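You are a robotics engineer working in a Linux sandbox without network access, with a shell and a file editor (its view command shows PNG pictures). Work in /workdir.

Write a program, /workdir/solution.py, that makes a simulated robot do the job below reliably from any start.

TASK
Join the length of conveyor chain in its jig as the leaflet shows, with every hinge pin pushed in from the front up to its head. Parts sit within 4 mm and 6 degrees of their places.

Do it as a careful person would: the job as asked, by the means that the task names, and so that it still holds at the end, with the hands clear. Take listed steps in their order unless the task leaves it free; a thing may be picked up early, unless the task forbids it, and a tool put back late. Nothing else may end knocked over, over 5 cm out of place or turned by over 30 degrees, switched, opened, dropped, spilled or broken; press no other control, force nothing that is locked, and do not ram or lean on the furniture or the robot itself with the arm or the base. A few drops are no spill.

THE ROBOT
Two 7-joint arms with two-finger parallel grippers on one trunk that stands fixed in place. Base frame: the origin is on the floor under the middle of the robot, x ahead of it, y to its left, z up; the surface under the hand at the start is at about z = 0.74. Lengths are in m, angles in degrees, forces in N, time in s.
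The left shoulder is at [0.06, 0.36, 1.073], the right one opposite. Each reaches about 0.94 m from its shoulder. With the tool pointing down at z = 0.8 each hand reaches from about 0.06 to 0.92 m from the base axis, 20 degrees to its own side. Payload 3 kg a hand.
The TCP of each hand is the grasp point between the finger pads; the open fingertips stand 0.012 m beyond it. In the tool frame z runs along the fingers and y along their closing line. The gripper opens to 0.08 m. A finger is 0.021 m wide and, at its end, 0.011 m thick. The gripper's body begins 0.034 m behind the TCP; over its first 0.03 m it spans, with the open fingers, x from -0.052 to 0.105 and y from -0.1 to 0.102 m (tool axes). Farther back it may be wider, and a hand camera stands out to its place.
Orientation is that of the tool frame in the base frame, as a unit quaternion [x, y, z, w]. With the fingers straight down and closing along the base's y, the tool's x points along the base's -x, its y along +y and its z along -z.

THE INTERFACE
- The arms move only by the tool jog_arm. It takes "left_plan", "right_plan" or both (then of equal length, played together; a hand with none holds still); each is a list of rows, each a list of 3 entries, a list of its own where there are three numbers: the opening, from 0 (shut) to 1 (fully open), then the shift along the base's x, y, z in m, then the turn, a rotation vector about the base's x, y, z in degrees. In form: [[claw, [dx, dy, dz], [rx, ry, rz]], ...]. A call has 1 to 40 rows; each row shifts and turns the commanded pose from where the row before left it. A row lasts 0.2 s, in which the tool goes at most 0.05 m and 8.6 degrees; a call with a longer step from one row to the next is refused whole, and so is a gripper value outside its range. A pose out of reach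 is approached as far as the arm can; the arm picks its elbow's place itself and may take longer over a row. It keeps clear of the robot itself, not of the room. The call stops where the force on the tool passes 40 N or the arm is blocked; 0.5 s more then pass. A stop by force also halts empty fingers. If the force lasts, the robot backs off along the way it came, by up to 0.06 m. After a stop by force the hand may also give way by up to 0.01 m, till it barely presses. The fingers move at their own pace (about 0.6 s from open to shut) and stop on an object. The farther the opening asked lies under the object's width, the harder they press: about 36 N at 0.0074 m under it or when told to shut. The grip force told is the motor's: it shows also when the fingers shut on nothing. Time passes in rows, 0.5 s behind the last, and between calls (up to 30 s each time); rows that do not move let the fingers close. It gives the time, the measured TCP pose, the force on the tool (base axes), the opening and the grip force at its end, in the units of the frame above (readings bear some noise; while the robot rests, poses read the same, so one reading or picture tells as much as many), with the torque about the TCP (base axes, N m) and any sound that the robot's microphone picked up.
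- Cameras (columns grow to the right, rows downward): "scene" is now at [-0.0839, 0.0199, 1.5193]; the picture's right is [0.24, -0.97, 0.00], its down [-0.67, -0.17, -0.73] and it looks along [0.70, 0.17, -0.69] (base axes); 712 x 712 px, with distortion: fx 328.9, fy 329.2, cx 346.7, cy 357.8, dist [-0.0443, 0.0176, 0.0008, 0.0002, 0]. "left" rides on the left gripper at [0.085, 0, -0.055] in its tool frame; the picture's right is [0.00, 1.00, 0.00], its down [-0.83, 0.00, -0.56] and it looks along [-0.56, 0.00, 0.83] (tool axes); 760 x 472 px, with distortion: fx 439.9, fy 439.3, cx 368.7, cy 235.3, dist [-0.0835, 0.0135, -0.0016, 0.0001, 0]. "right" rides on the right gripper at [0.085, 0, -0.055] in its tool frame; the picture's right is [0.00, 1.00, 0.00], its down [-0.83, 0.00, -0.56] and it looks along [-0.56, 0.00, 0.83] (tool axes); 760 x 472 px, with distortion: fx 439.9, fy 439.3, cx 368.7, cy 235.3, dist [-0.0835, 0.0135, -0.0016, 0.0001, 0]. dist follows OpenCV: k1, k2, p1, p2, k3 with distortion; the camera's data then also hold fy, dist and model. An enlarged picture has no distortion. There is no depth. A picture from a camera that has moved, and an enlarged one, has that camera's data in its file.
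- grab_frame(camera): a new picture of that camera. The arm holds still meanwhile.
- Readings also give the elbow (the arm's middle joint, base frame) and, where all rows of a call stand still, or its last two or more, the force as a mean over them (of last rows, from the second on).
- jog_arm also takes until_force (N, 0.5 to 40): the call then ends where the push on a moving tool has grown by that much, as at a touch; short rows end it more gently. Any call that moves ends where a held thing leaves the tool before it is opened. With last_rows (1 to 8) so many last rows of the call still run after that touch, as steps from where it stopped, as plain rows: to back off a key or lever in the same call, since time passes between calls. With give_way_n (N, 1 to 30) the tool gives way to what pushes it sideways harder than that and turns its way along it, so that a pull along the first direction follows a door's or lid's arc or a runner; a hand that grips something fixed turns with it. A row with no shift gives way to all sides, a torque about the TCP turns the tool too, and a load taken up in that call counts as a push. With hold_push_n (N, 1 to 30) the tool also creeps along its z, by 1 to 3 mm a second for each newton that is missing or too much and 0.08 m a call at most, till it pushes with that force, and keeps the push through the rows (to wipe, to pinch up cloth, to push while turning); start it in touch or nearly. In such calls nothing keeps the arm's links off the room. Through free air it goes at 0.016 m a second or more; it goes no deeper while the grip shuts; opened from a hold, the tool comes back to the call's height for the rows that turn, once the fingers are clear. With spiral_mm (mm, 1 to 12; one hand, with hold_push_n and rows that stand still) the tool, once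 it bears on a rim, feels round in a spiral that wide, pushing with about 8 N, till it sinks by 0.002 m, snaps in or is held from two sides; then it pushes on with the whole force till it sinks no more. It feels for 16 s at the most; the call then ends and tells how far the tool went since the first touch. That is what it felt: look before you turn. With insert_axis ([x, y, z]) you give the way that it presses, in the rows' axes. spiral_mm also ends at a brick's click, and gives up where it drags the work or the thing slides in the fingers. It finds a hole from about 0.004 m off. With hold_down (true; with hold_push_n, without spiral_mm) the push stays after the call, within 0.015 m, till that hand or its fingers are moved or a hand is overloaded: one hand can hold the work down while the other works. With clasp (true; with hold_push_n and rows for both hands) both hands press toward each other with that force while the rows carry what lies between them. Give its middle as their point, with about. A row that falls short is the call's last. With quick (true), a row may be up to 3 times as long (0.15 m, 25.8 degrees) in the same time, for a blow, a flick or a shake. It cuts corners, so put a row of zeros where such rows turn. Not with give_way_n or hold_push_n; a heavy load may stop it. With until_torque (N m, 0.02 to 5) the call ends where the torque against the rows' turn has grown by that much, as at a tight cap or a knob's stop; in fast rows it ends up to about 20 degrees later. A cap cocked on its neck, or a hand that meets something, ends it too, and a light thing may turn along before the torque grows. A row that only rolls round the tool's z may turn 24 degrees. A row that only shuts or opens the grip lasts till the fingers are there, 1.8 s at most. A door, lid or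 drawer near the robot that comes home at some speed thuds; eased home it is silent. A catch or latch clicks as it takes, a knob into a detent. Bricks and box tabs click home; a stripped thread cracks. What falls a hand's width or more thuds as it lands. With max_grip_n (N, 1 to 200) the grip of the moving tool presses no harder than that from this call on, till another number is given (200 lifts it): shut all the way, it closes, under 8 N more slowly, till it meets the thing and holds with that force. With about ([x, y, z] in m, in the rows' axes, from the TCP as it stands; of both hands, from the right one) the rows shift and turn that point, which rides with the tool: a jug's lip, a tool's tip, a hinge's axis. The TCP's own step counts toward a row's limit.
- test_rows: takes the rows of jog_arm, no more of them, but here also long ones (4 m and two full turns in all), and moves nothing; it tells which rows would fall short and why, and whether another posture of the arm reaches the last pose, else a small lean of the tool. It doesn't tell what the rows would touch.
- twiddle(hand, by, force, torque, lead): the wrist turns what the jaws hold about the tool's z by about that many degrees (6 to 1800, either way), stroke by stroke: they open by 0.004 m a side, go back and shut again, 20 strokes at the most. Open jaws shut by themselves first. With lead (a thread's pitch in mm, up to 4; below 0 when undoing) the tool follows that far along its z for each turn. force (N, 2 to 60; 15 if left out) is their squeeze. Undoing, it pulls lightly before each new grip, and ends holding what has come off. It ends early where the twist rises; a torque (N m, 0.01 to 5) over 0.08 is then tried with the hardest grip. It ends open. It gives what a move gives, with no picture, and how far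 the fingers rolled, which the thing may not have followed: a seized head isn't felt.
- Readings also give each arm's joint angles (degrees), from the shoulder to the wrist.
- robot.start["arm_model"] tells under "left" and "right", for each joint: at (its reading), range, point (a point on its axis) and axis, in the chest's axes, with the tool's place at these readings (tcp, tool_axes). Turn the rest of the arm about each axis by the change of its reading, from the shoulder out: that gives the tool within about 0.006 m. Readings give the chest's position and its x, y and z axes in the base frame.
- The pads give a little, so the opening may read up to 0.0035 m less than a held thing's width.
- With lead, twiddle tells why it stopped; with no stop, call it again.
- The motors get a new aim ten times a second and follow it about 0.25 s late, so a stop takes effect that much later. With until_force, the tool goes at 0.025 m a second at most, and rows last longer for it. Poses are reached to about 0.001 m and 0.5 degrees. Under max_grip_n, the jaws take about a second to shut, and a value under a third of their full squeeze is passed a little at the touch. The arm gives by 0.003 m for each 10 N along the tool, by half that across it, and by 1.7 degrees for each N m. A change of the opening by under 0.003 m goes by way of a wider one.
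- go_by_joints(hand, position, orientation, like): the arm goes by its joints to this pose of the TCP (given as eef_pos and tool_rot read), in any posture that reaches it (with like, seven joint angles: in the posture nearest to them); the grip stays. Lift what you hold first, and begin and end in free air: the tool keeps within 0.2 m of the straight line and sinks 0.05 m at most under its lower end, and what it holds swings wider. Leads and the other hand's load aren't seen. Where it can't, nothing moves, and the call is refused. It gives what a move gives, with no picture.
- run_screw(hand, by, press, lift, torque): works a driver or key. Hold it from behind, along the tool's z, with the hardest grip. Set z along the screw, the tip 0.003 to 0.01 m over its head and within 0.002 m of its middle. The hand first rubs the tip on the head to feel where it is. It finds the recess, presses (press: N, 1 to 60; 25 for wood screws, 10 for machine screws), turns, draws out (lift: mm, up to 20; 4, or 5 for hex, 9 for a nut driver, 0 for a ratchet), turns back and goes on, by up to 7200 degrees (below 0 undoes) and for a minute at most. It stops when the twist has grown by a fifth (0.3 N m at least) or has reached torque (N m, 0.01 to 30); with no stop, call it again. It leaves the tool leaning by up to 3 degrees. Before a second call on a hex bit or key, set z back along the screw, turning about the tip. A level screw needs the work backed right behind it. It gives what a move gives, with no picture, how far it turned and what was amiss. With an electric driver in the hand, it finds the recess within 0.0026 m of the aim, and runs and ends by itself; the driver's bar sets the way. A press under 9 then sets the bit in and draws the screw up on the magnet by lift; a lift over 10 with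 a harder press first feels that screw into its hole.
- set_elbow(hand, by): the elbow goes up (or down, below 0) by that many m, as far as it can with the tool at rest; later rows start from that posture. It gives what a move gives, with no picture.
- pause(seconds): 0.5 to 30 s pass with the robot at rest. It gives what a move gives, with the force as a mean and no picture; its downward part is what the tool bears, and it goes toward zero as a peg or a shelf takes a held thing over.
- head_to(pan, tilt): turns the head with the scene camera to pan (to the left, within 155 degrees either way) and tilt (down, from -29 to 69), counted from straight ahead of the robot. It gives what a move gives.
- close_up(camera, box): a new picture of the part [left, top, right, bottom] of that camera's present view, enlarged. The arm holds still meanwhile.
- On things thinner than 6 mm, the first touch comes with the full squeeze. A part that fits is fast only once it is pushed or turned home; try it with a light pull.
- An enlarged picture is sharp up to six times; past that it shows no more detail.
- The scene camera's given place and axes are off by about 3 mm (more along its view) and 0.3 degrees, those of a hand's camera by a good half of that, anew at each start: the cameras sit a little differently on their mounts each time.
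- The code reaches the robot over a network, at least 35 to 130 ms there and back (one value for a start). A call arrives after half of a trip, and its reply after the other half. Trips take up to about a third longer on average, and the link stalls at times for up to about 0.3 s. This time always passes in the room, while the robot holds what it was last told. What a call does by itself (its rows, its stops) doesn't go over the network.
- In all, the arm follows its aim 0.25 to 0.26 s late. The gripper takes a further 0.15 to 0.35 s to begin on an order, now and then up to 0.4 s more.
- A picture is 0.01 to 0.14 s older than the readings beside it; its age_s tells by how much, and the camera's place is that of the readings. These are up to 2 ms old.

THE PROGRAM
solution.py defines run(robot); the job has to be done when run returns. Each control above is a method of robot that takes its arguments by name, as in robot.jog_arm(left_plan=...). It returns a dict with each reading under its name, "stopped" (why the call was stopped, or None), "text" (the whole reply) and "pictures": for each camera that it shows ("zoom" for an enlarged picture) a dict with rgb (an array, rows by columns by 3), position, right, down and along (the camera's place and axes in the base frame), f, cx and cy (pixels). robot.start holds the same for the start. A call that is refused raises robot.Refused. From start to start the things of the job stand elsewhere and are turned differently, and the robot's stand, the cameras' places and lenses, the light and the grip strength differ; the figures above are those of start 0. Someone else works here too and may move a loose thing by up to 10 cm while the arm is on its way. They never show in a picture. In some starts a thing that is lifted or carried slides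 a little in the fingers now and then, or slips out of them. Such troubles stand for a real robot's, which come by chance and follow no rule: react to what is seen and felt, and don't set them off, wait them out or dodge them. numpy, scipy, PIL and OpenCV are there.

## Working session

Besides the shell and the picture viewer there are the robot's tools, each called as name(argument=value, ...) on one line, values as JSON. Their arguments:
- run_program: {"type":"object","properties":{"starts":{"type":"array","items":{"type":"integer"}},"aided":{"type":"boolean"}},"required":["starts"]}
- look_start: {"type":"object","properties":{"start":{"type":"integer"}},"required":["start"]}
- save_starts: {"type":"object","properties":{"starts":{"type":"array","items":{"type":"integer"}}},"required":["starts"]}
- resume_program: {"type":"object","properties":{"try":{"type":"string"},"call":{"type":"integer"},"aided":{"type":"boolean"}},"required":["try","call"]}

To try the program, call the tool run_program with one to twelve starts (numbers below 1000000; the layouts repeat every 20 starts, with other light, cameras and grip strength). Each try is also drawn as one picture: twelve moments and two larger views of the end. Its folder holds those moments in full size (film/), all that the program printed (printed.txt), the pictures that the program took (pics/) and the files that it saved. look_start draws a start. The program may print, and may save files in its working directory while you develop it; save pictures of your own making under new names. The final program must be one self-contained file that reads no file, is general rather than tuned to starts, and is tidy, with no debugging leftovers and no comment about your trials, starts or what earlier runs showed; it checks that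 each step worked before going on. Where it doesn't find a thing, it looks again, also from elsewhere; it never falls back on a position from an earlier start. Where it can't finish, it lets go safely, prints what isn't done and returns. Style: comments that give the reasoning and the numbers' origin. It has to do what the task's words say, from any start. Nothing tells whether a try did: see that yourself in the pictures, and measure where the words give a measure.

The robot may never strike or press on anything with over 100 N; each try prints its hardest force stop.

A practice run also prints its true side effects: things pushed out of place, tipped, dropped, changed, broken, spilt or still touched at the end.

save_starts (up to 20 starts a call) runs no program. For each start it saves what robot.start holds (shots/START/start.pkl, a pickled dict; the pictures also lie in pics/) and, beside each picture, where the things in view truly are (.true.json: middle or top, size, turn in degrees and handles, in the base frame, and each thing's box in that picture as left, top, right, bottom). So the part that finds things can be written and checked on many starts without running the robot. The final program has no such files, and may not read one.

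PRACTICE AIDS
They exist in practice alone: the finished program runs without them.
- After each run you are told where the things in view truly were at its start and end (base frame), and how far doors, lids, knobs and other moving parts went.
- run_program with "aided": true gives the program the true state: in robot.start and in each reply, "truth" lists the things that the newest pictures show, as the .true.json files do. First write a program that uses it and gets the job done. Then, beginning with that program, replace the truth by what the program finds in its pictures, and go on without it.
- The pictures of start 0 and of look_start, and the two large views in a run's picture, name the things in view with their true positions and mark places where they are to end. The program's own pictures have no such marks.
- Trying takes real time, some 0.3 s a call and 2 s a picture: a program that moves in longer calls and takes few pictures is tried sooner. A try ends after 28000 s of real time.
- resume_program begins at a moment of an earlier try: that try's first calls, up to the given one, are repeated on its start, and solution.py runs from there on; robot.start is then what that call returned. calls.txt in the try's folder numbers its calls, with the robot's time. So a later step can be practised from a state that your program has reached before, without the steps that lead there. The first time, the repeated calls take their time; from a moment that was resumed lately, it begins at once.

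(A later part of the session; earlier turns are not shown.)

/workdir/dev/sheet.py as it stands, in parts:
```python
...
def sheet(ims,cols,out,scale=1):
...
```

```bash
cd /workdir && cat dev/vis0.py && cat dev/measure.py && cat dev/sheet.py && cat dev/exp3.py
```

```text
import numpy as np, cv2
from scipy.spatial import ConvexHull
from scipy.spatial.transform import Rotation as Rot
MM=1e-3
def pose(p=(0,0,0),R=None):
    T=np.eye(4); T[:3,3]=p
    if R is not None: T[:3,:3]=R
    return T
def twist(x): return pose(x[:3],Rot.from_rotvec(x[3:6]).as_matrix())
def apply(T,P): return np.asarray(P)@T[:3,:3].T+T[:3,3]
inv=np.linalg.inv
class Solid:
    def __init__(s,pts,bevel=0.,edges=True):
        s.pts=np.asarray(pts,float)*MM; s.bevel=bevel*MM
        hull=ConvexHull(s.pts); eq=hull.equations
        s.planes=np.unique(np.round(eq,7),axis=0)
        E=[]
        for i,(tri,nb) in enumerate(zip(hull.simplices,hull.neighbors)):
            for k in range(3):
                j=nb[k]
                if j>i and eq[i,:3]@eq[j,:3]<0.9999:
                    a,b=np.delete(tri,k); E.append([s.pts[a],s.pts[b],eq[i,:3],eq[j,:3]])
        s.edges=np.array(E)
    def hides(s,P,eye,margin=0.):
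        d=eye-P; num=P@s.planes[:,:3].T+s.planes[:,3]-margin; den=d@s.planes[:,:3].T
        t=-num/np.where(np.abs(den)<1e-12,1e-12,den)
        lo=np.where(den<0,t,0).max(1); hi=np.where(den>=0,t,1).min(1)
        return np.maximum(lo,0)<np.minimum(hi,1)
    def outline(s,eye,step):
        a,b,n1,n2=s.edges.transpose(1,0,2)
        f1=((eye-a)*n1).sum(1)>0; f2=((eye-a)*n2).sum(1)>0
        sharp=(n1*n2).sum(1)<0.8; L=np.linalg.norm(b-a,axis=1)
        idx=np.nonzero((f1^f2)|(sharp&f1&f2))[0]
        n=np.maximum(1,(L[idx]/step).astype(int)); e=np.repeat(idx,n)
        fr=np.concatenate([(np.arange(k)+.5)/k for k in n])
        P=a[e]+(b-a)[e]*fr[:,None]; T=((b-a)/L[:,None])[e]
        sil=(f1^f2)[e]; bis=(n1+n2)[e]; bis/=np.linalg.norm(bis,axis=1)[:,None]
        m=np.cross(T,eye-P); m/=np.linalg.norm(m,axis=1)[:,None]; m*=np.sign((m*bis).sum(1))[:,None]
        m=np.where(sil[:,None],m,bis)
        c=1+(n1*n2).sum(1)[e]
        Q=P+s.bevel*sharp[e][:,None]*(m-(n1+n2)[e]/c[:,None])
        return P,Q,T,m,sil
def box(x,y,z,**k): return Solid([(a,b,c) for a in x for b in y for c in z],**k)
class View:
    def __init__(s,pic):
        s.rgb=pic['rgb']; s.f=pic['f']; s.c=np.array([pic['cx'],pic['cy']])
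        U,_,V=np.linalg.svd(np.array([pic['right'],pic['down'],pic['along']]).T)
        s.T=pose(pic['position'],U@V); s.cache={}
    def project(s,P,T=None):
        T=s.T if T is None else T
        q=(P-T[:3,3])@T[:3,:3]
        return s.c+s.f*q[...,:2]/q[...,2:]
    def feat(s,kind):
        if kind not in s.cache:
            im=cv2.GaussianBlur(s.rgb.astype(np.float32),(0,0),0.8); r,g,b=im.transpose(2,0,1)
            s.cache[kind]={'yellow':(r+g)/2-b,'red':r-(g+b)/2,'blue':b-(r+g)/2,'grey':(r+g+b)/3}[kind]
        return s.cache[kind]
def find_edges(view,Tc,T,solids,others,kind,reach,step=2*MM,only_sil=False,thr=1.5):
    eye=apply(inv(T),Tc[:3,3])
    P,Q,D,M,sil=[np.concatenate(x) for x in zip(*[s.outline(eye,step) for s in solids])]
    ok=sil.copy() if only_sil else np.ones(len(P),bool)
    for s in solids+others: ok&=~s.hides(P+M*0.3*MM,eye)
    Q,D,M,sil=Q[ok],D[ok],M[ok],sil[ok]
    uv=view.project(apply(T,Q),Tc); t=view.project(apply(T,Q+D*1e-4),Tc)-uv; t/=np.linalg.norm(t,axis=1)[:,None]
    n=t[:,::-1]*[1,-1]; n*=np.sign(((view.project(apply(T,Q+M*1e-4),Tc)-uv)*n).sum(1)+1e-12)[:,None]
    scale=view.f/np.linalg.norm(eye-Q,axis=1)
    if not len(Q): return Q,uv,n,scale
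    k=int(max(3,reach*np.median(scale)))+1; off=np.arange(-k-1,k+2)
    g=(uv[:,None,None]+off[None,:,None,None]*n[:,None,None]+np.array([-2,0,2])[None,None,:,None]*t[:,None,None]).astype(np.float32)
    H,W=view.rgb.shape[:2]; ins=((g>1)&(g<[W-2,H-2])).all((1,2,3))
    pr=cv2.remap(view.feat(kind),g[...,0].reshape(len(Q),-1),g[...,1].reshape(len(Q),-1),cv2.INTER_LINEAR).reshape(len(Q),-1,3).mean(2)
    d=(pr[:,:-2]-pr[:,2:])/2
    if kind=='grey': d=np.abs(d)
    else: d=np.where(sil[:,None],d,np.abs(d))
    peak=(d[:,1:-1]>=d[:,:-2])&(d[:,1:-1]>d[:,2:]); o=off[2:-2]
    j=(d[:,1:-1]*peak*np.exp(-(o/k)**2)).argmax(1); i=np.arange(len(Q))
    a,b,c=d[i,j],d[i,j+1],d[i,j+2]
    good=ins&peak[i,j]&(b>thr)
    sh=o[j]+0.5*(a-c)/np.minimum(a-2*b+c,-1e-6)
    return Q[good],(uv+sh[:,None]*n)[good],n[good],scale[good]
import sys; sys.path.insert(0,'/workdir/dev')
from vis0 import *
import pickle
from scipy.optimize import least_squares
np.set_printoptions(precision=2,suppress=True,linewidth=200)
S={i:pickle.load(open(f'/workdir/runs/003_start1/snap{i:03d}.pkl','rb')) for i in range(1,33)}
V={i:View(s['pic']) for i,s in S.items()}
def rz(a): return Rot.from_euler('z',a,degrees=True).as_matrix()
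def jig(d):
    L,ts,W,tr,hr,tl,tw,th,tv,hs,bv,ts2,vb=d
    return [box((-ts,0),(-W,-vb),(0,hs),bevel=bv),box((-ts,L+ts2),(0,tr),(0,hr),bevel=bv),box((0,tl),(-tv-tw/2,-tv+tw/2),(0,th),bevel=bv),box((L,L+ts2),(-W,-vb),(0,hs),bevel=bv)]
def lug(sg,y,h,r,pitch,bl,**k):
    a=np.linspace(-np.pi/2,np.pi/2,13)
    pr=[(sg*(pitch/2+r*np.cos(t)),h/2+h/2*np.sin(t)) for t in a]+[(sg*bl/2,0),(sg*bl/2,h)]
    return Solid([(x,yy,z) for x,z in pr for yy in y],**k)
def link(d,fl=False):
    W,bl,h,r,tw,gap,pl,pw,ph,ft,fw,fh,bv=d
    s=[box((-bl/2,bl/2),(-W/2,W/2),(0,h),bevel=bv),lug(1,(-tw/2,tw/2),h,r,40,bl,bevel=bv),lug(-1,(gap/2,W/2),h,r,40,bl,bevel=bv),lug(-1,(-W/2,-gap/2),h,r,40,bl,bevel=bv)]
    s.append(box((-ft/2,ft/2),(-fw/2,fw/2),(h,fh),bevel=bv) if fl else box((-pl/2,pl/2),(-pw/2,pw/2),(h,ph),bevel=bv))
    return s
x=np.array([0,0,0,0,0,0,0,  663,169,770,-90, 522,209,-101,568,331,2,740,  336,21,56,12,6,15,24,6,28.3,6,.5,20,.3,  56,24,15,7.5,27,28,18,48,16.5,5,55,45,.4],float)
names='cx cy cz rx ry rz df jx jy jz jyaw px py pyaw fx fy fyaw table L ts W tr hr tl tw th tv hs bv ts2 vb LW bl h r tw gap pl pw ph ft fw fh lbv'.split()
def scene(x):
    J=(pose(x[7:10]*MM,rz(x[10])),jig(x[18:31]),'yellow')
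    P=(pose(np.r_[x[11:13],x[17]]*MM,rz(x[13])),link(x[31:]),'grey')
    F=(pose(np.r_[x[14:16],x[17]]*MM,rz(x[16])),link(x[31:],True),'blue')
    return J,P,F
use=[(2,0),(4,0),(10,0),(12,0),(14,0),(8,0),]+[(i,1) for i in range(15,20)]+[(i,2) for i in range(20,24)]
def cam(x,v): return v.T@twist(np.r_[x[:3]*MM,np.radians(x[3:6])])
def run(x,free,reach,draw=False):
    sc=scene(x); obs=[]; ims=[]
    bed=box((-20,357),(-56,12),(-30,-0.1))
    for i,k in use:
        T,sol,kind=sc[k]; v=V[i]
        Q,uv,n,scale=find_edges(v,cam(x,v),T,sol,[],kind,reach*MM,step=1.5*MM,only_sil=k==0,thr=1.)
        if len(Q): obs.append((i,k,Q,uv,n,scale))
        if draw:
            im=v.rgb[:,:,::-1].copy()
            for p in v.project(apply(T,Q),cam(x,v)): cv2.circle(im,tuple((p*16).astype(int)),16,(0,0,255),-1,cv2.LINE_AA,4)
            for p in uv: cv2.circle(im,tuple((p*16).astype(int)),12,(0,255,0),-1,cv2.LINE_AA,4)
            ims.append(im)
    # shape changes move the points: displace each with its nearest vertices
    def moved(x2):
        sc2=scene(x2); out=[]
        for (i,k,Q,uv,n,scale),w in zip(obs,WT):
            e0,fr,si,ei=w; T,sol,_=sc2[k]
            pts=np.concatenate([s.pts for s in sol]); 
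            dP=(pts-e0)[si]*(1-fr[:,None])+(pts-e0)[ei]*fr[:,None]
            q=V[i].project(apply(T,Q+dP),cam(x2,V[i])); q=V[i].c+(q-V[i].c)*(1+x2[6]/100)
            out.append(((q-uv)*n).sum(1)/scale/MM)
        return out
    WT=[]
    for (i,k,Q,uv,n,scale) in obs:
        sol=sc[k][1]; pts=np.concatenate([s.pts for s in sol]); A=[];B=[];o=0
        for s in sol:
            for e in s.edges:
                A.append(o+np.abs(s.pts-e[0]).sum(1).argmin());B.append(o+np.abs(s.pts-e[1]).sum(1).argmin())
            o+=len(s.pts)
        A=np.array(A);B=np.array(B); d=pts[B]-pts[A]
        fr=np.clip(((Q[:,None]-pts[A])*d).sum(2)/(d*d).sum(1),0,1); dist=np.linalg.norm(pts[A]+fr[...,None]*d-Q[:,None],axis=2); j=dist.argmin(1)
        WT.append((pts,fr[np.arange(len(Q)),j],A[j],B[j]))
    for it in range(3):
        r=np.concatenate(moved(x)); J=[]
        for f in free:
            x2=x.copy(); x2[f]+=0.01; J.append((np.concatenate(moved(x2))-r)/0.01)
        J=np.array(J).T; w=1/(1+(r/(reach/4))**2)
        dx=-np.linalg.solve(J.T@(J*w[:,None])+0.05*np.eye(len(free)),J.T@(w*r)); x=x.copy(); x[free]+=dx
    print(reach,'med',np.array([np.median(np.abs(r)) for r in moved(x)]),sum(len(o[2]) for o in obs))
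    if draw:
        from sheet import sheet; sheet([ims[i] for i in (0,1,3,4,8,13)],2,'/workdir/dev/a.png')
    return x
if __name__=='__main__':
    base=[0,1,2,3,4,5]+list(range(7,17))
    x=run(x,[7,8,9,10],3); x=run(x,base+[18],4); x=run(x,base+[18],3)
    allp=[i for i in range(len(x)) if names[i] not in('bv','lbv','df','vb')]
    for r in (2,1.2,0.8,0.6): x=run(x,allp,r)
    x=run(x,allp,0.6,True)
    print({n:round(float(v),2) for n,v in zip(names,x)} , dict(zip(names[18:31],x[18:31].round(2).tolist())))
    np.save('/workdir/dev/x.npy',x)
import sys,pickle,cv2,numpy as np,glob
def sheet(ims,cols,out,scale=1):
    H=max(i.shape[0] for i in ims);W=max(i.shape[1] for i in ims)
    P=[]
    for im in ims:
        c=np.zeros((H,W,3),np.uint8); c[:im.shape[0],:im.shape[1]]=im; P.append(c)
    while len(P)%cols: P.append(np.zeros((H,W,3),np.uint8))
    M=np.vstack([np.hstack(P[i:i+cols]) for i in range(0,len(P),cols)])
    if scale!=1: M=cv2.resize(M,None,fx=scale,fy=scale,interpolation=cv2.INTER_AREA)
    cv2.imwrite(out,M)
if __name__=='__main__':
    run=glob.glob(f'/workdir/runs/{int(sys.argv[1]):03d}_*')[0]
    cols=int(sys.argv[2]); scale=float(sys.argv[3]); ims=[]
    for n in sys.argv[4:]:
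        im=cv2.imread(glob.glob(f'{run}/pics/{int(n):03d}_*.png')[0])
        cv2.putText(im,n,(5,25),0,0.9,(0,255,255),2); ims.append(im)
    sheet(ims,cols,'/workdir/dev/a.png',scale)
def run(robot):
    b=Bot(robot)
    pan=robot.start['head pan, tilt'][0]
    b.snap('scene',[0,0,712,712])
    for h,sg in (('left',1),('right',-1)):
        a=pan+sg*55
        p=np.array([0.06,sg*0.36,1.08])+rz(a)@[0.42,0,0]
        b.move(h,p,rz(a)@DOWN)
    pic=b.snap('scene',[0,0,712,712])
    s=robot.start['pictures']['scene']
    pins=np.array([t['centre'] for t in robot.start['truth'] if t['name']=='hinge pin'])
    yaw=[t['yaw'] for t in robot.start['truth'] if t['name']=='hinge pin'][0]+90
    c=pins.mean(0)+rz(yaw)@[-0.117,0.25,0]
    def bx(P):
        q=(P-s['position'])@np.array([s['right'],s['down'],s['along']]).T
        uv=q[:,:2]/q[:,2:]*s['f']+[s['cx'],s['cy']]
        return np.clip(np.r_[uv.min(0),uv.max(0)],0,712)
    for lo,hi in (((-0.25,-0.4,-0.02),(0.4,0.6,0.0)),((-0.25,0,-0.02),(0.35,0.6,0.0)),((-0.25,-0.4,-0.02),(0.35,0.2,0.0)),((0.2,-0.3,-0.02),(0.4,0.3,0.27))):
        P=np.array([c+rz(yaw)@[x,y,z] for x in (lo[0],hi[0]) for y in (lo[1],hi[1]) for z in (lo[2],hi[2])])
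        b.snap('scene',bx(P))
```

View /workdir/start0/pics/000_scene.png

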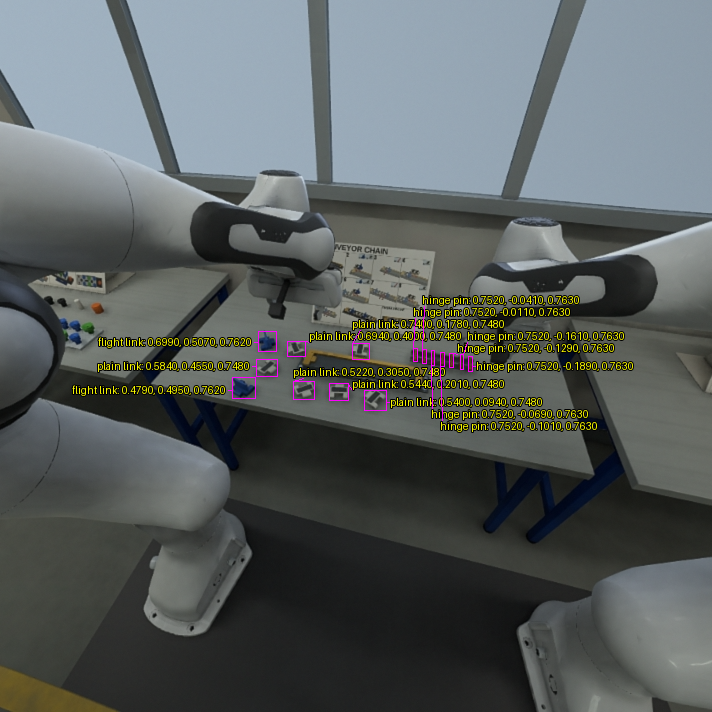

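```bash
cd /workdir && ls runs/003_start1/pics | head -50; ls runs/005_start21/pics; cat shots/1/pics/*scene.true.json 2>/dev/null | head -60; ls shots/1 shots/1/*; python3 - <<'E'
import pickle,cv2,sys
sys.path.insert(0,'dev')
from sheet import sheet
ims=[]
for i in (2,4,8,10,12,14,15,17,20,24,26,28):
    s=pickle.load(open(f'runs/003_start1/snap{i:03d}.pkl','rb')); im=s['pic']['rgb'][:,:,::-1].copy()
    cv2.putText(im,str(i),(5,25),0,0.9,(0,255,255),2); ims.append(im)
sheet(ims,3,'dev/a.png',0.7)
s=pickle.load(open('runs/005_start21/snap006.pkl','rb')); a=s['pic']['rgb'][:,:,::-1]
s=pickle.load(open('runs/005_start21/snap003.pkl','rb')); b=s['pic']['rgb'][:,:,::-1]
sheet([a,b],2,'dev/b.png',1.3)
E
```

```text
000_left.json
000_left.png
000_right.json
000_right.png
000_scene.json
000_scene.png
003_left.json
003_left.png
004_zoom.json
004_zoom.png
007_left.json
007_left.png
008_zoom.json
008_zoom.png
010_left.json
010_left.png
011_zoom.json
011_zoom.png
013_left.json
013_left.png
014_zoom.json
014_zoom.png
017_left.json
017_left.png
018_zoom.json
018_zoom.png
020_left.json
020_left.png
021_zoom.json
021_zoom.png
023_left.json
023_left.png
024_zoom.json
024_zoom.png
028_zoom.json
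028_zoom.png
030_zoom.json
030_zoom.png
033_zoom.json
033_zoom.png
035_zoom.json
035_zoom.png
037_zoom.json
037_zoom.png
041_zoom.json
041_zoom.png
043_zoom.json
043_zoom.png
046_zoom.json
046_zoom.png
000_left.json
000_left.png
000_right.json
000_right.png
000_scene.json
000_scene.png
001_zoom.json
001_zoom.png
005_zoom.json
005_zoom.png
006_zoom.json
006_zoom.png
007_zoom.json
007_zoom.png
008_zoom.json
008_zoom.png
009_zoom.json
009_zoom.png
{"time_s": 0.0, "things": [{"name": "plain link", "centre": [0.522, 0.209, 0.748], "size": [0.055, 0.056, 0.017], "yaw": -101.0, "tilt": 0, "foot_top_z": [0.74, 0.757], "box": [273, 345, 299, 367]}, {"name": "flight link", "centre": [0.649, 0.275, 0.762], "size": [0.055, 0.056, 0.045], "yaw": 83.0, "tilt": 0, "foot_top_z": [0.74, 0.785], "box": [261, 304, 284, 331]}, {"name": "plain link", "centre": [0.768, 0.372, 0.748], "size": [0.055, 0.056, 0.017], "yaw": -43.0, "tilt": 0, "foot_top_z": [0.74, 0.757], "box": [236, 282, 258, 300]}, {"name": "plain link", "centre": [0.645, 0.471, 0.748], "size": [0.055, 0.056, 0.017], "yaw": -160.0, "tilt": 0, "foot_top_z": [0.74, 0.757], "box": [193, 308, 215, 326]}, {"name": "plain link", "centre": [0.54, 0.047, 0.748], "size": [0.055, 0.056, 0.017], "yaw": 39.0, "tilt": 0, "foot_top_z": [0.74, 0.757], "box": [338, 346, 365, 368]}, {"name": "flight link", "centre": [0.568, 0.331, 0.762], "size": [0.055, 0.056, 0.045], "yaw": 2.0, "tilt": 0, "foot_top_z": [0.74, 0.785], "box": [231, 330, 257, 349]}, {"name": "plain link", "centre": [0.515, -0.069, 0.748], "size": [0.055, 0.056, 0.017], "yaw": -62.0, "tilt": 0, "foot_top_z": [0.74, 0.757], "box": [380, 355, 406, 379]}, {"name": "plain link", "centre": [0.743, 0.043, 0.748], "size": [0.055, 0.056, 0.017], "yaw": 126.0, "tilt": 0, "foot_top_z": [0.74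, 0.757], "box": [346, 292, 370, 311]}, {"name": "hinge pin", "centre": [0.752, -0.161, 0.763], "size": [0.011, 0.011, 0.064], "yaw": -90.0, "tilt": 90, "foot_top_z": [0.756, 0.769], "box": [425, 292, 429, 309]}, {"name": "hinge pin", "centre": [0.752, -0.191, 0.763], "size": [0.011, 0.011, 0.064], "yaw": -90.0, "tilt": 90, "foot_top_z": [0.756, 0.769], "box": [436, 293, 440, 310]}, {"name": "hinge pin", "centre": [0.752, -0.219, 0.763], "size": [0.011, 0.011, 0.064], "yaw": -90.0, "tilt": 90, "foot_top_z": [0.756, 0.769], "box": [445, 294, 450, 310]}, {"name": "hinge pin", "centre": [0.752, -0.251, 0.763], "size": [0.011, 0.011, 0.064], "yaw": -90.0, "tilt": 90, "foot_top_z": [0.756, 0.769], "box": [456, 295, 461, 311]}, {"name": "hinge pin", "centre": [0.752, -0.279, 0.763], "size": [0.011, 0.011, 0.064], "yaw": -90.0, "tilt": 90, "foot_top_z": [0.756, 0.769], "box": [466, 295, 471, 312]}, {"name": "hinge pin", "centre": [0.752, -0.311, 0.763], "size": [0.011, 0.011, 0.064], "yaw": -90.0, "tilt": 90, "foot_top_z": [0.756, 0.769], "box": [476, 296, 482, 313]}, {"name": "hinge pin", "centre": [0.752, -0.339, 0.763], "size": [0.011, 0.011, 0.064], "yaw": -90.0, "tilt": 90, "foot_top_z": [0.756, 0.769], "box": [486, 297, 492, 313]}]}shots/1/start.pkl

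shots/1:
pics
start.pkl

shots/1/pics:
000_left.json
000_left.png
000_left.true.json
000_right.json
000_right.png
000_right.true.json
000_scene.json
000_scene.png
000_scene.true.json
```

View /workdir/dev/a.png

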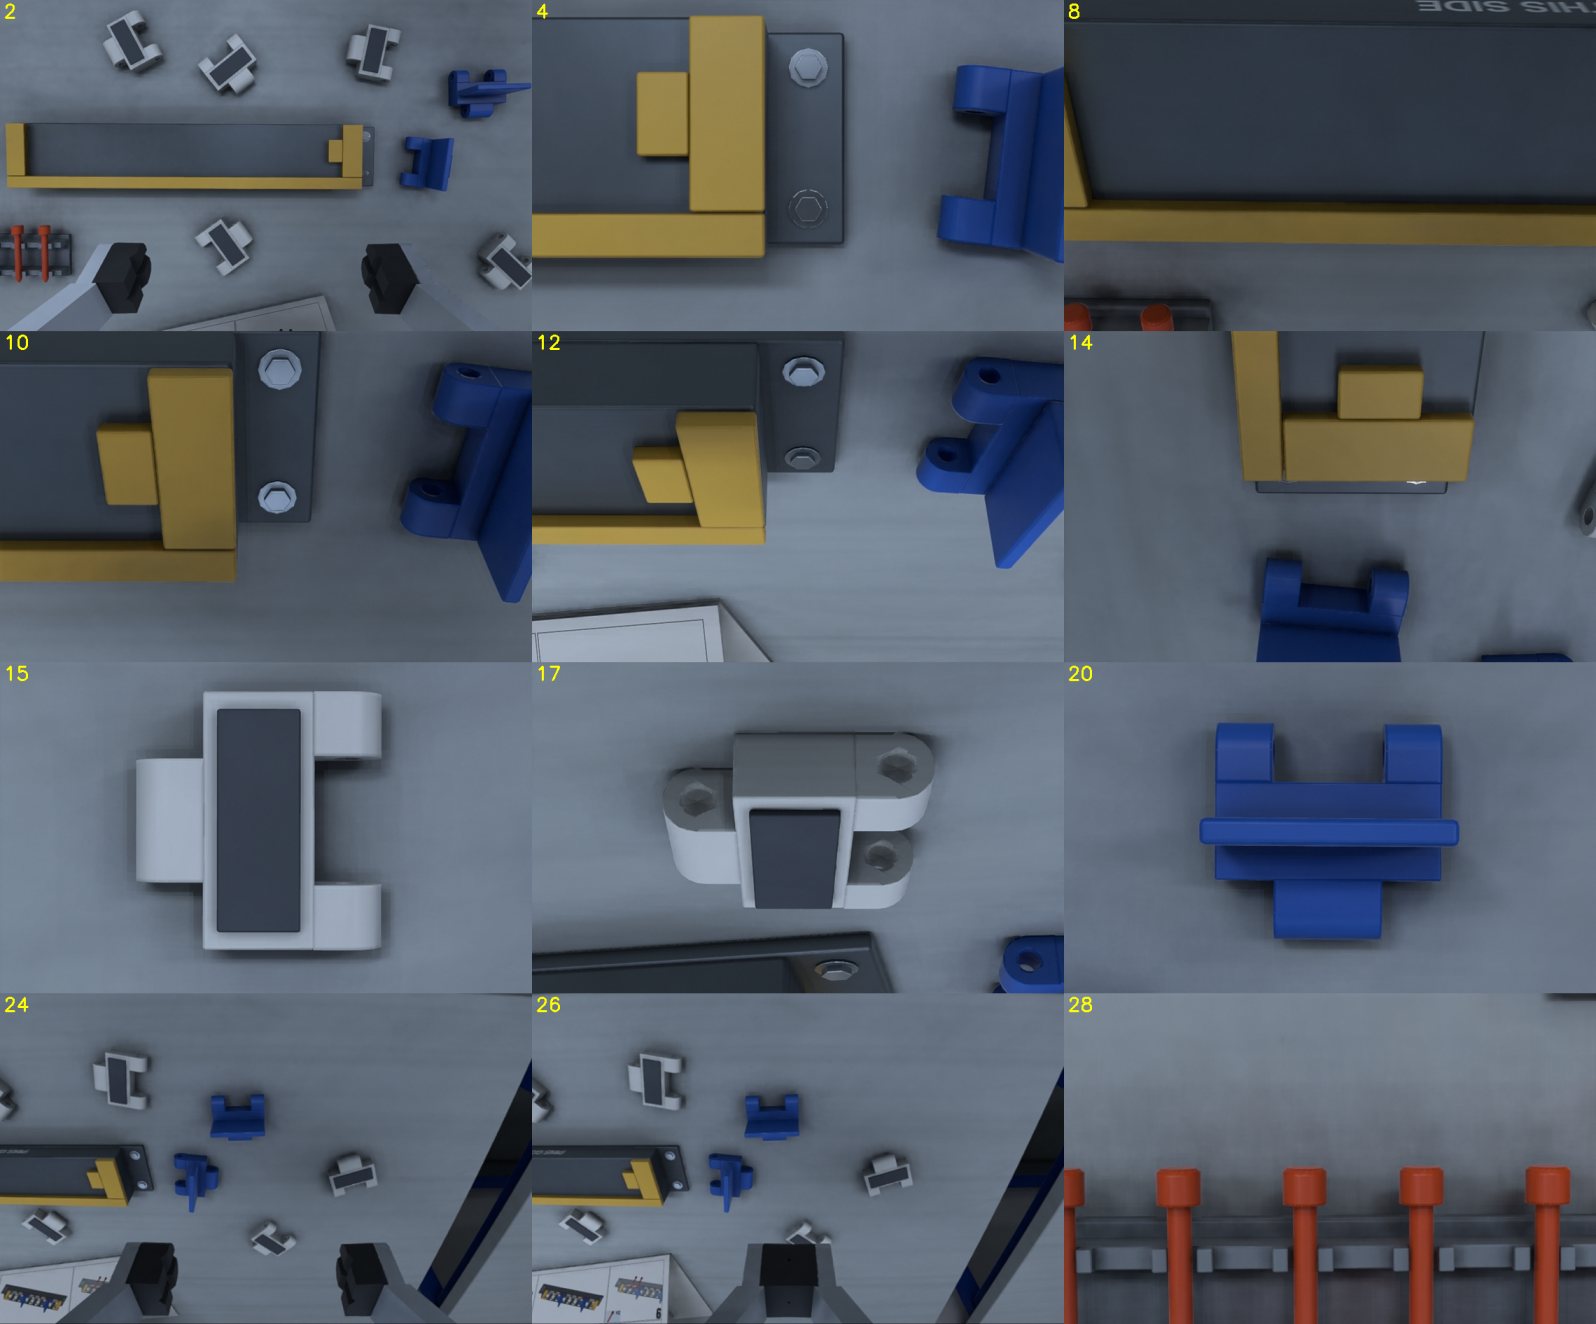

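View /workdir/dev/b.png

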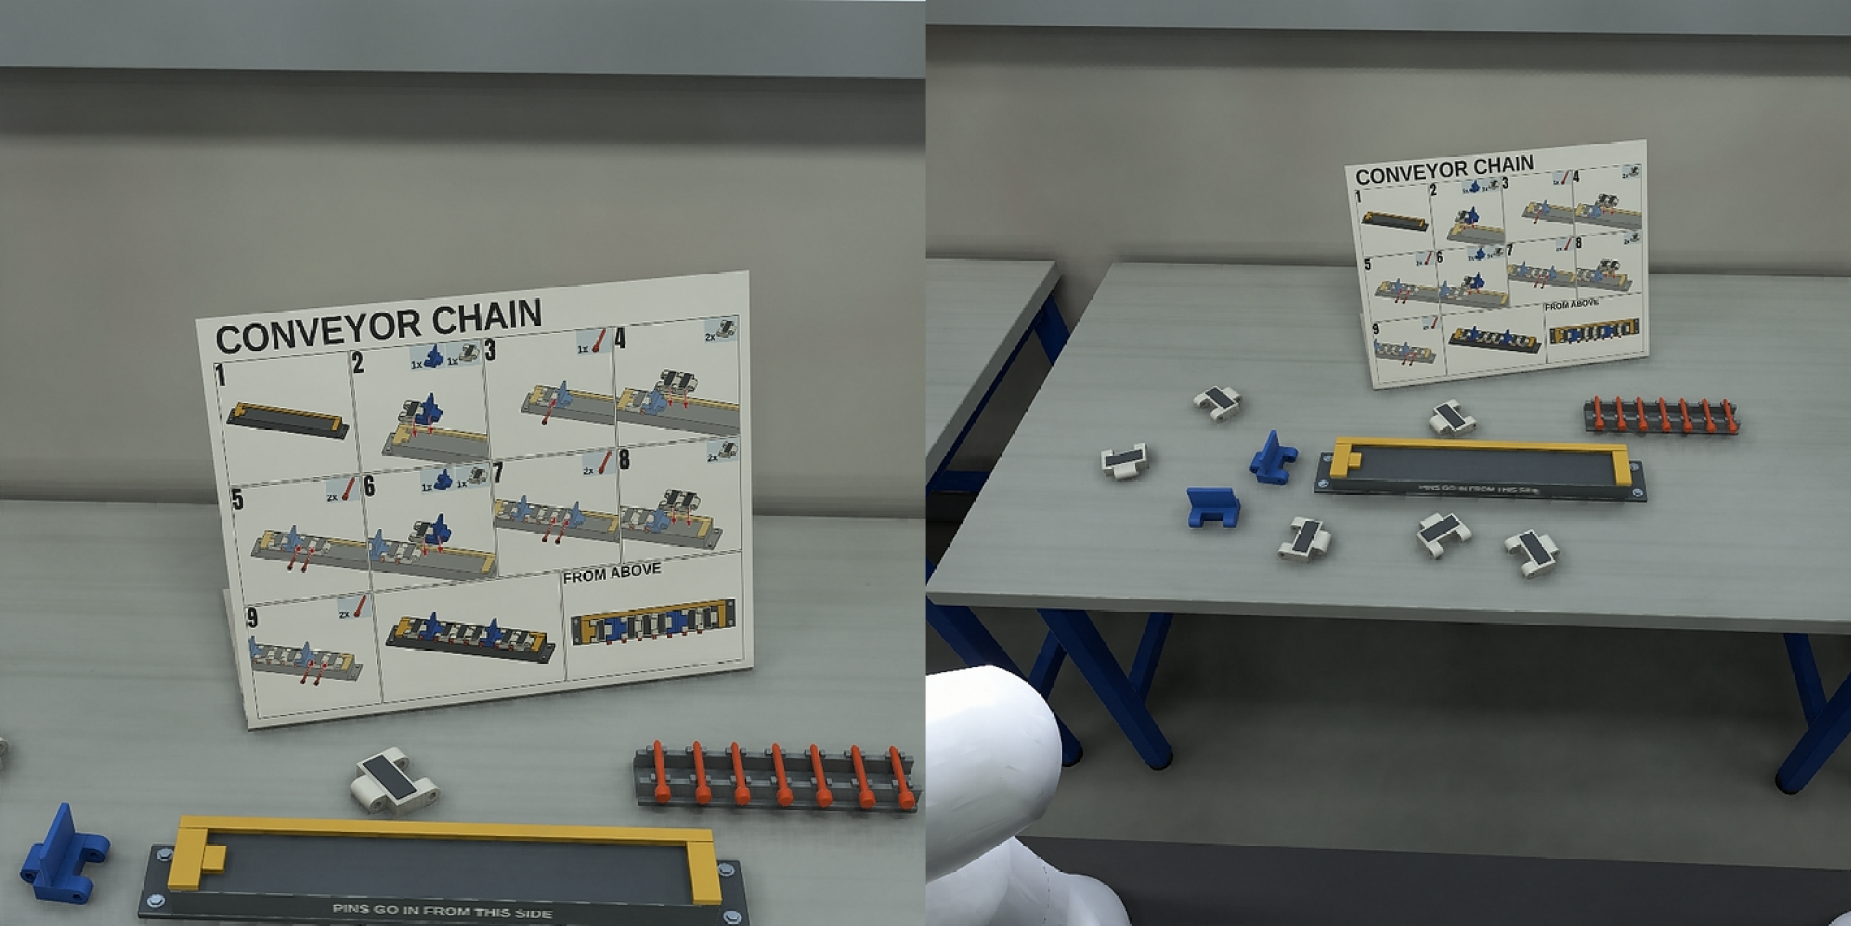

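```bash
cd /workdir && cat dev/exp2.py; head -c 7000 runs/004_start1/printed.txt; python3 - <<'E'
import pickle
s=pickle.load(open('shots/1/start.pkl','rb'))
print(s.keys()); print(s['arm_model']['left']); print(s['arm_model']['right'])
E
```

```text
def run(robot):
    b=Bot(robot); h='left'
    np.set_printoptions(precision=2,suppress=True,linewidth=200,sign=' ')
    b.move(h,[0.55,0.25,0.9],DOWN)
    def test(name,rows,**k):
        p0,R0=b.pose(h); t0=b.last['clock']
        r=b.jog(h,rows,**k); p1,R1=b.pose(h)
        d=np.sum([x[1] for x in rows],0); w=np.sum([x[2] for x in rows],0)
        print(f'{name:10s}',d*1000,'err',(p1-p0-d)*1000,Rot.from_matrix(R1@R0.T).as_rotvec(degrees=True)-w,'abs',(p1-[0.55,0.25,0.9])*1000,Rot.from_matrix(R1@DOWN.T).as_rotvec(degrees=True),round(r['clock']-t0,1),r[h+'_force'])
    Z=[0,0,0]
    for i in range(3): test('zero',[[1,Z,Z]])
    for s in (0.00005,0.0002,0.0005,0.001,0.003,0.01,0.04):
        for i in range(3): test('x+',[[1,[s,0,0],Z]])
        for i in range(3): test('x-',[[1,[-s,0,0],Z]])
    for i in range(4): test('z',[[1,[0,0,0.001],Z]])
    for i in range(4): test('rot',[[1,Z,[0,0,0.3]]])
    for i in range(4): test('claw',[[0.5+0.2*(i%2),Z,Z]])
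    for i in range(4): test('multi',[[1,[0,0.0005,0],Z]]*6)
    for i in range(4): test('multi0',[[1,[0,-0.003,0],Z]]+[[1,Z,Z]]*4)
    for i in range(4): test('until',[[1,[0,0.0005,0],Z]]*2,until_force=3)
    for i in range(4): test('until',[[1,[0,0,-0.004],Z]]*2,until_force=3)
    for i in range(3): test('give',[[1,[0,0,0.002],Z]]*2,give_way_n=3)
    r=robot.pause(seconds=1); print(r['text'])
left move err [-0.6  2.2  1. ] [ 0.11  0.    0.  ] [4.4, 8.0, 7.9, 137.0, -2.0, 35.2, 13.9] [-0.3, -0.4, 0.6] [0.0, 1.0, 0.001, 0.0]
zero       [ 0  0  0] err [ 0.1  0.2  0. ] [-0.11  0.    0.  ] abs [-0.5  2.4  1. ] [ 0.  0.  0.] 0.7 [0.5, 0.0, -0.1]
zero       [ 0  0  0] err [ 0.  0.  0.] [ 0.  0.  0.] abs [-0.5  2.4  1. ] [ 0.  0.  0.] 0.8 [0.6, -0.3, 0.3]
zero       [ 0  0  0] err [ 0.  0.  0.] [ 0.  0.  0.] abs [-0.5  2.4  1. ] [ 0.  0.  0.] 0.8 [0.4, 0.1, 0.4]
x+         [ 0.05  0.    0.  ] err [ 0.05 -1.2   0.  ] [ 0.  0.  0.] abs [-0.4  1.2  1. ] [ 0.  0.  0.] 0.7 [0.1, 0.9, 0.2]
x+         [ 0.05  0.    0.  ] err [-0.15  0.1  -1.1 ] [ 0.  0.  0.] abs [-0.5  1.3 -0.1] [ 0.  0.  0.] 0.8 [-0.7, -0.5, 0.7]
x+         [ 0.05  0.    0.  ] err [ 0.75 -0.6  -0.1 ] [ 0.  0.  0.] abs [ 0.3  0.7 -0.2] [ 0.  0.  0.] 0.8 [-0.2, -0.2, 0.1]
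x-         [-0.05  0.    0.  ] err [-0.05  0.3   0.3 ] [ 0.  0.  0.] abs [ 0.2  1.   0.1] [ 0.  0.  0.] 0.8 [0.0, 0.1, 0.1]
x-         [-0.05  0.    0.  ] err [ 0.05  0.    0.  ] [ 0.  0.  0.] abs [ 0.2  1.   0.1] [ 0.  0.  0.] 0.7 [0.5, -0.4, 0.8]
x-         [-0.05  0.    0.  ] err [-0.05  0.    0.  ] [ 0.  0.  0.] abs [ 0.1  1.   0.1] [ 0.  0.  0.] 0.8 [-1.3, 0.2, 0.3]
x+         [ 0.2  0.   0. ] err [-0.2  0.   0. ] [ 0.  0.  0.] abs [ 0.1  1.   0.1] [ 0.  0.  0.] 0.8 [0.7, 0.2, 0.6]
x+         [ 0.2  0.   0. ] err [-0.2  0.   0. ] [ 0.  0.  0.] abs [ 0.1  1.   0.1] [ 0.  0.  0.] 0.7 [0.2, -0.3, 0.1]
x+         [ 0.2  0.   0. ] err [ 0.2 -1.1  0.2] [ 0.  0.  0.] abs [ 0.5 -0.1  0.3] [ 0.  0.  0.] 0.8 [0.1, -0.5, -0.5]
x-         [-0.2  0.   0. ] err [ 0.2  0.   0. ] [ 0.  0.  0.] abs [ 0.5 -0.1  0.3] [ 0.  0.  0.] 0.8 [0.5, -0.1, 1.1]
x-         [-0.2  0.   0. ] err [ 0.2  0.   0. ] [ 0.  0.  0.] abs [ 0.5 -0.1  0.3] [ 0.  0.  0.] 0.8 [-0.2, -0.5, -0.2]
x-         [-0.2  0.   0. ] err [-0.8  0.  -1.1] [ 0.  0.  0.] abs [-0.5 -0.1 -0.8] [ 0.  0.  0.] 0.7 [-0.1, 0.5, 0.7]
x+         [ 0.5  0.   0. ] err [ 0.6  0.1  0. ] [ 0.  0.  0.] abs [ 0.6  0.  -0.8] [ 0.  0.  0.] 0.8 [0.9, 1.5, 0.1]
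x+         [ 0.5  0.   0. ] err [ 0.5  0.1  0.1] [ 0.  0.  0.] abs [ 1.6  0.1 -0.7] [ 0.  0.  0.] 0.8 [0.6, -0.1, -0.4]
x+         [ 0.5  0.   0. ] err [-0.5 -0.1  0.1] [ 0.  0.  0.] abs [ 1.6  0.  -0.6] [ 0.  0.  0.] 0.7 [-0.3, 0.6, -1.5]
x-         [-0.5  0.   0. ] err [ 0.5  0.   0. ] [ 0.  0.  0.] abs [ 1.6  0.  -0.6] [ 0.  0.  0.] 0.8 [-0.5, -0.3, -0.5]
x-         [-0.5  0.   0. ] err [-0.5 -0.1  0. ] [ 0.  0.  0.] abs [ 0.6 -0.1 -0.6] [ 0.  0.  0.] 0.8 [0.7, 0.3, 0.2]
x-         [-0.5  0.   0. ] err [ 0.4  0.  -0.1] [ 0.  0.  0.] abs [ 0.5 -0.1 -0.7] [ 0.  0.  0.] 0.7 [0.1, 0.4, -0.7]
x+         [ 1.  0.  0.] err [-0.5  0.1 -0.3] [ 0.  0.  0.] abs [ 1.  0. -1.] [ 0.  0.  0.] 0.8 [1.1, -0.2, 0.0]
x+         [ 1.  0.  0.] err [ 0.1  0.1  0.2] [ 0.  0.  0.] abs [ 2.1  0.1 -0.8] [ 0.  0.  0.] 0.8 [0.2, -0.4, -1.0]
x+         [ 1.  0.  0.] err [-0.3  0.2 -0.2] [ 0.  0.  0.] abs [ 2.8  0.3 -1. ] [ 0.  0.  0.] 0.7 [0.1, -0.5, -1.1]
x-         [-1.  0.  0.] err [ 0.3 -0.2  0.2] [ 0.  0.  0.] abs [ 2.1  0.1 -0.8] [ 0.  0.  0.] 0.8 [-0.4, 0.6, 0.6]
x-         [-1.  0.  0.] err [ 0.2 -0.2  0.4] [ 0.  0.  0.] abs [ 1.3 -0.1 -0.4] [ 0.  0.  0.] 0.9 [0.6, -0.4, -0.2]
x-         [-1.  0.  0.] err [ 0.1  0.1  0.1] [ 0.  0.  0.] abs [ 0.4  0.  -0.3] [ 0.  0.  0.] 0.7 [0.1, -0.3, 0.3]
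x+         [ 3.  0.  0.] err [-0.4  0.2 -0.2] [ 0.  0.  0.] abs [ 3.   0.2 -0.5] [ 0.  0.  0.] 0.8 [0.1, 0.8, 0.5]
x+         [ 3.  0.  0.] err [ 0.   0.3  0.1] [ 0.  0.  0.] abs [ 6.   0.5 -0.4] [ 0.  0.  0.] 0.7 [-0.2, -0.6, 0.7]
x+         [ 3.  0.  0.] err [-0.5  0.1  0.8] [ 0.  0.  0.] abs [ 8.5  0.6  0.4] [ 0.  0.  0.] 0.8 [-0.8, -0.1, -0.4]
x-         [-3.  0.  0.] err [ 0.6 -0.5 -0.4] [ 0.  0.  0.] abs [ 6.1  0.1  0. ] [ 0.  0.  0.] 0.8 [-0.1, 0.2, 0.4]
x-         [-3.  0.  0.] err [-0.4 -0.2  0.2] [ 0.  0.  0.] abs [ 2.7 -0.1  0.2] [ 0.  0.  0.] 0.8 [0.7, -0.9, 0.4]
x-         [-3.  0.  0.] err [ 0.4  0.   0. ] [ 0.  0.  0.] abs [ 0.1 -0.1  0.2] [ 0.  0.  0.] 0.7 [-0.2, -0.3, 0.1]
x+         [ 10.   0.   0.] err [-1.4 -0.4 -0.9] [ 0.  0.  0.] abs [ 8.7 -0.5 -0.7] [ 0.  0.  0.] 0.8 [0.4, -0.4, 0.0]
x+         [ 10.   0.   0.] err [ 0.8 -0.4  0.3] [ 0.    0.11  0.  ] abs [19.5 -0.9 -0.4] [ 0.    0.11  0.  ] 0.8 [0.3, 1.1, -0.1]
x+         [ 10.   0.   0.] err [-0.4  0.6  0.8] [ 0.  0.  0.] abs [29.1 -0.3  0.4] [ 0.    0.11  0.  ] 0.7 [-0.2, 0.1, 0.1]
x-         [-10.   0.   0.] err [-0.4 -0.5 -0.6] [ 0.   -0.23  0.  ] abs [18.7 -0.8 -0.2] [ 0.   -0.11  0.  ] 0.8 [-0.7, -0.6, 0.7]
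x-         [-10.   0.   0.] err [ 1.1  0.6 -0.1] [ 0.    0.11  0.  ] abs [ 9.8 -0.2 -0.3] [ 0.  0.  0.] 0.8 [0.5, 1.5, 0.4]
x-         [-10.   0.   0.] err [ 0.2 -0.5 -0.1] [ 0.   -0.11  0.  ] abs [ 0.  -0.7 -0.4] [ 0.   -0.11  0.  ] 0.8 [-0.9, -0.9, 0.5]
x+         [ 40.   0.   0.] err [-0.6 -0.6 -1.3] [ 0.    0.23  0.  ] abs [39.4 -1.3 -1.7] [ 0.    0.11  0.  ] 0.9 [-0.5, -0.1, -0.1]
x+         [ 40.   0.   0.] err [-0.1  2.3  1.2] [ 0.  0.  0.] abs [79.3  1.  -0.5] [ 0.    0.11  0.  ] 0.7 [0.0, -0.9, 0.4]
x+         [ 40.   0.   0.] err [-0.9 -0.2  0.4] [ 0.  0.  0.] abs [118.4   0.8  -0.1] [ 0.    0.11  0.  ] 0.8 [-0.6, 0.7, 0.3]
x-         [-40.   0.   0.] err [ 1.5  0.  -0.9] [ 0.   -0.23  0.  ] abs [79.9  0.8 -1. ] [ 0.   -0.11  0.  ] 0.8 [0.4, -0.2, -0.8]
x-         [-40.   0.   0.] err [ 0.1 -0.8  1. ] [ 0.  0.  0.] abs [ 40.   0.   0.] [ 0.   -0.11  0.  ] 0.9 [0.0, 0.0, -0.2]
x-         [-40.   0.   0.] err [ 0.   0.6 -0.7] [ 0.   -0.11  0.  ] abs [ 0.   0.6 -0.7] [ 0.   -0.23  0.  ] 0.8 [-0.2, -0.2, -0.8]
z          [ 0.  0.  1.] err [ 0.5  0.  -0.2] [ 0.    0.23  0.  ] abs [ 0.5  0.6  0.1] [ 0.  0.  0.] 0.7 [0.2, 0.1, -0.6]
z          [ 0.  0.  1.] err [-0.3  0.   0.5] [ 0.  0.  0.] abs [ 0.2  0.6  1.6] [ 0.  0.  0.] 0.8 [-0.4, 0.1, 0.9]
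z          [ 0.  0.  1.] err [ 0.1 -0.9  0. ] [ 0.  0.  0.] abs [ 0.3 -0.3  2.6] [ 0.  0.  0.] 0.8 [-0.3, 0.5, 0.1]
z          [ 0.  0.  1.] err [ 0.1 -0.1  0.5] [ 0.  0.  0.] abs [ 0.4 -0.4  4.1] [ 0.  0.  0.] 0.8 [-0.7, -0.4, -0.1]
rot        [ 0  0  0] err [ 0.   0.   0.1] [ 0.   0.  -0.3] abs [ 0.4 -0.4  4.2] [ 0.  0.  0.] 0.8 [0.3, -0.1, -0.7]
rot        [ 0  0  0] err [ 0.  0.  0.] [ 0.    0.    0.16] abs [ 0.4 -0.4  4.2] [ 0.    0.    0.46] 0.8 [-0.1, -0.6, -0.2]
rot        [ 0  0  0] err [ 0.   0.1  0. ] [ 0.    0.    0.27] abs [ 0.4 -0.3  4.2] [ 0.    0.    1.03] 0.7 [1.6, 0.5, 0.0]
rot        [ 0  0  0] err [ 0.  0.  0.] [ 0.   0.  -0.3] abs [ 0.4 -0.3  4.2] [ 0.    0.    1.03] 0.8 [-0.2, 0.3, -0.6]
claw       [ 0  0  0] err [ 0.  0.  0.] [ 0.  0.  0.] abs [ 0.4 -0.3  4.2] [ 0.    0.    1.03] 1.2 [-0.2, 0.0, -0.2]
claw       [ 0  0  0] err [ 0.  0.  0.] [ 0.  0.  0.] abs [ 0.4 -0.3  4.2] [ 0.    0.    1.03] 1.1 [0.3, -0.2, -0.6]
claw       [ 0  0  0] err [ 0.  0.  0.] [ 0.  0.  0.] abs [ 0.4 -0.3  4.2] [ 0.    0.    1.03] 1.1 [-0.3, -0.3, 0.3]
claw       [ 0  0  0] err [ 0.  0.  0.] [ 0.  0.  0.] abs [ 0.4 -0.3  4.2] [ 0.    0.    1.03] 0.9 [0.3, dict_keys(['stopped', 'text', 'clock', 'left_eef_pos', 'left_tool_rot', 'left_force', 'left_torque', 'left_width', 'left_grip_force', 'left_joint angles', 'left_elbow', 'right_eef_pos', 'right_tool_rot', 'right_force', 'right_torque', 'right_width', 'right_grip_force', 'right_joint angles', 'right_elbow', 'chest position', 'chest axes', 'head pan, tilt', 'pictures', 'arm_model'])
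{'at': [-0.4, -6.46, 3.51, 123.02, 0.44, 63.42, 2.89], 'range': [[-164.0, 164.0], [-99.0, 99.0], [-164.0, 164.0], [6.0, 174.0], [-164.0, 164.0], [-33.0, 179.0], [-209.0, 119.0]], 'point': [[0.06, 0.36, 0.0], [0.06, 0.36, 0.0], [0.0245, 0.3598, 0.314], [0.1063, 0.3553, 0.3233], [0.4861, 0.3355, 0.2252], [0.4861, 0.3355, 0.2252], [0.574, 0.331, 0.1182]], 'axis': [[0.0, 0.0, -1.0], [-0.0069, 1.0, 0.0], [0.1124, 0.0008, -0.9937], [0.0539, 0.9985, 0.0069], [-0.8932, 0.0451, 0.4474], [0.0505, 0.9987, 0.0], [-0.0001, 0.0, 1.0]], 'slides': [False, False, False, False, False, False, False], 'tcp': [0.574, 0.331, 0.0182], 'tool_axes': [[-1.0, 0.0001, -0.0001], [0.0001, 1.0, 0.0], [0.0001, 0.0, -1.0]]}
{'at': [5.7, 4.34, 2.23, 116.82, -0.2, 58.83, 8.02], 'range': [[-164.0, 164.0], [-99.0, 99.0], [-164.0, 164.0], [6.0, 174.0], [-164.0, 164.0], [-33.0, 179.0], [-209.0, 119.0]], 'point': [[0.06, -0.36, 0.0], [0.06, -0.36, 0.0], [0.0838, -0.3576, 0.3151], [0.1653, -0.3463, 0.3088], [0.533, -0.2947, 0.1808], [0.533, -0.2947, 0.1808], [0.6201, -0.2825, 0.0738]], 'axis': [[0.0, 0.0, 1.0], [-0.0993, 0.9951, 0.0], [0.0754, 0.0075, 0.9971], [-0.1378, 0.9905, 0.0029], [0.8474, 0.1194, -0.5174], [-0.1396, 0.9902, 0.0], [0.0001, 0.0, -1.0]], 'slides': [False, False, False, False, False, False, False], 'tcp': [0.6202, -0.2825, -0.0262], 'tool_axes': [[-1.0, 0.0, -0.0001], [0.0, 1.0, 0.0], [0.0001, 0.0, -1.0]]}
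```

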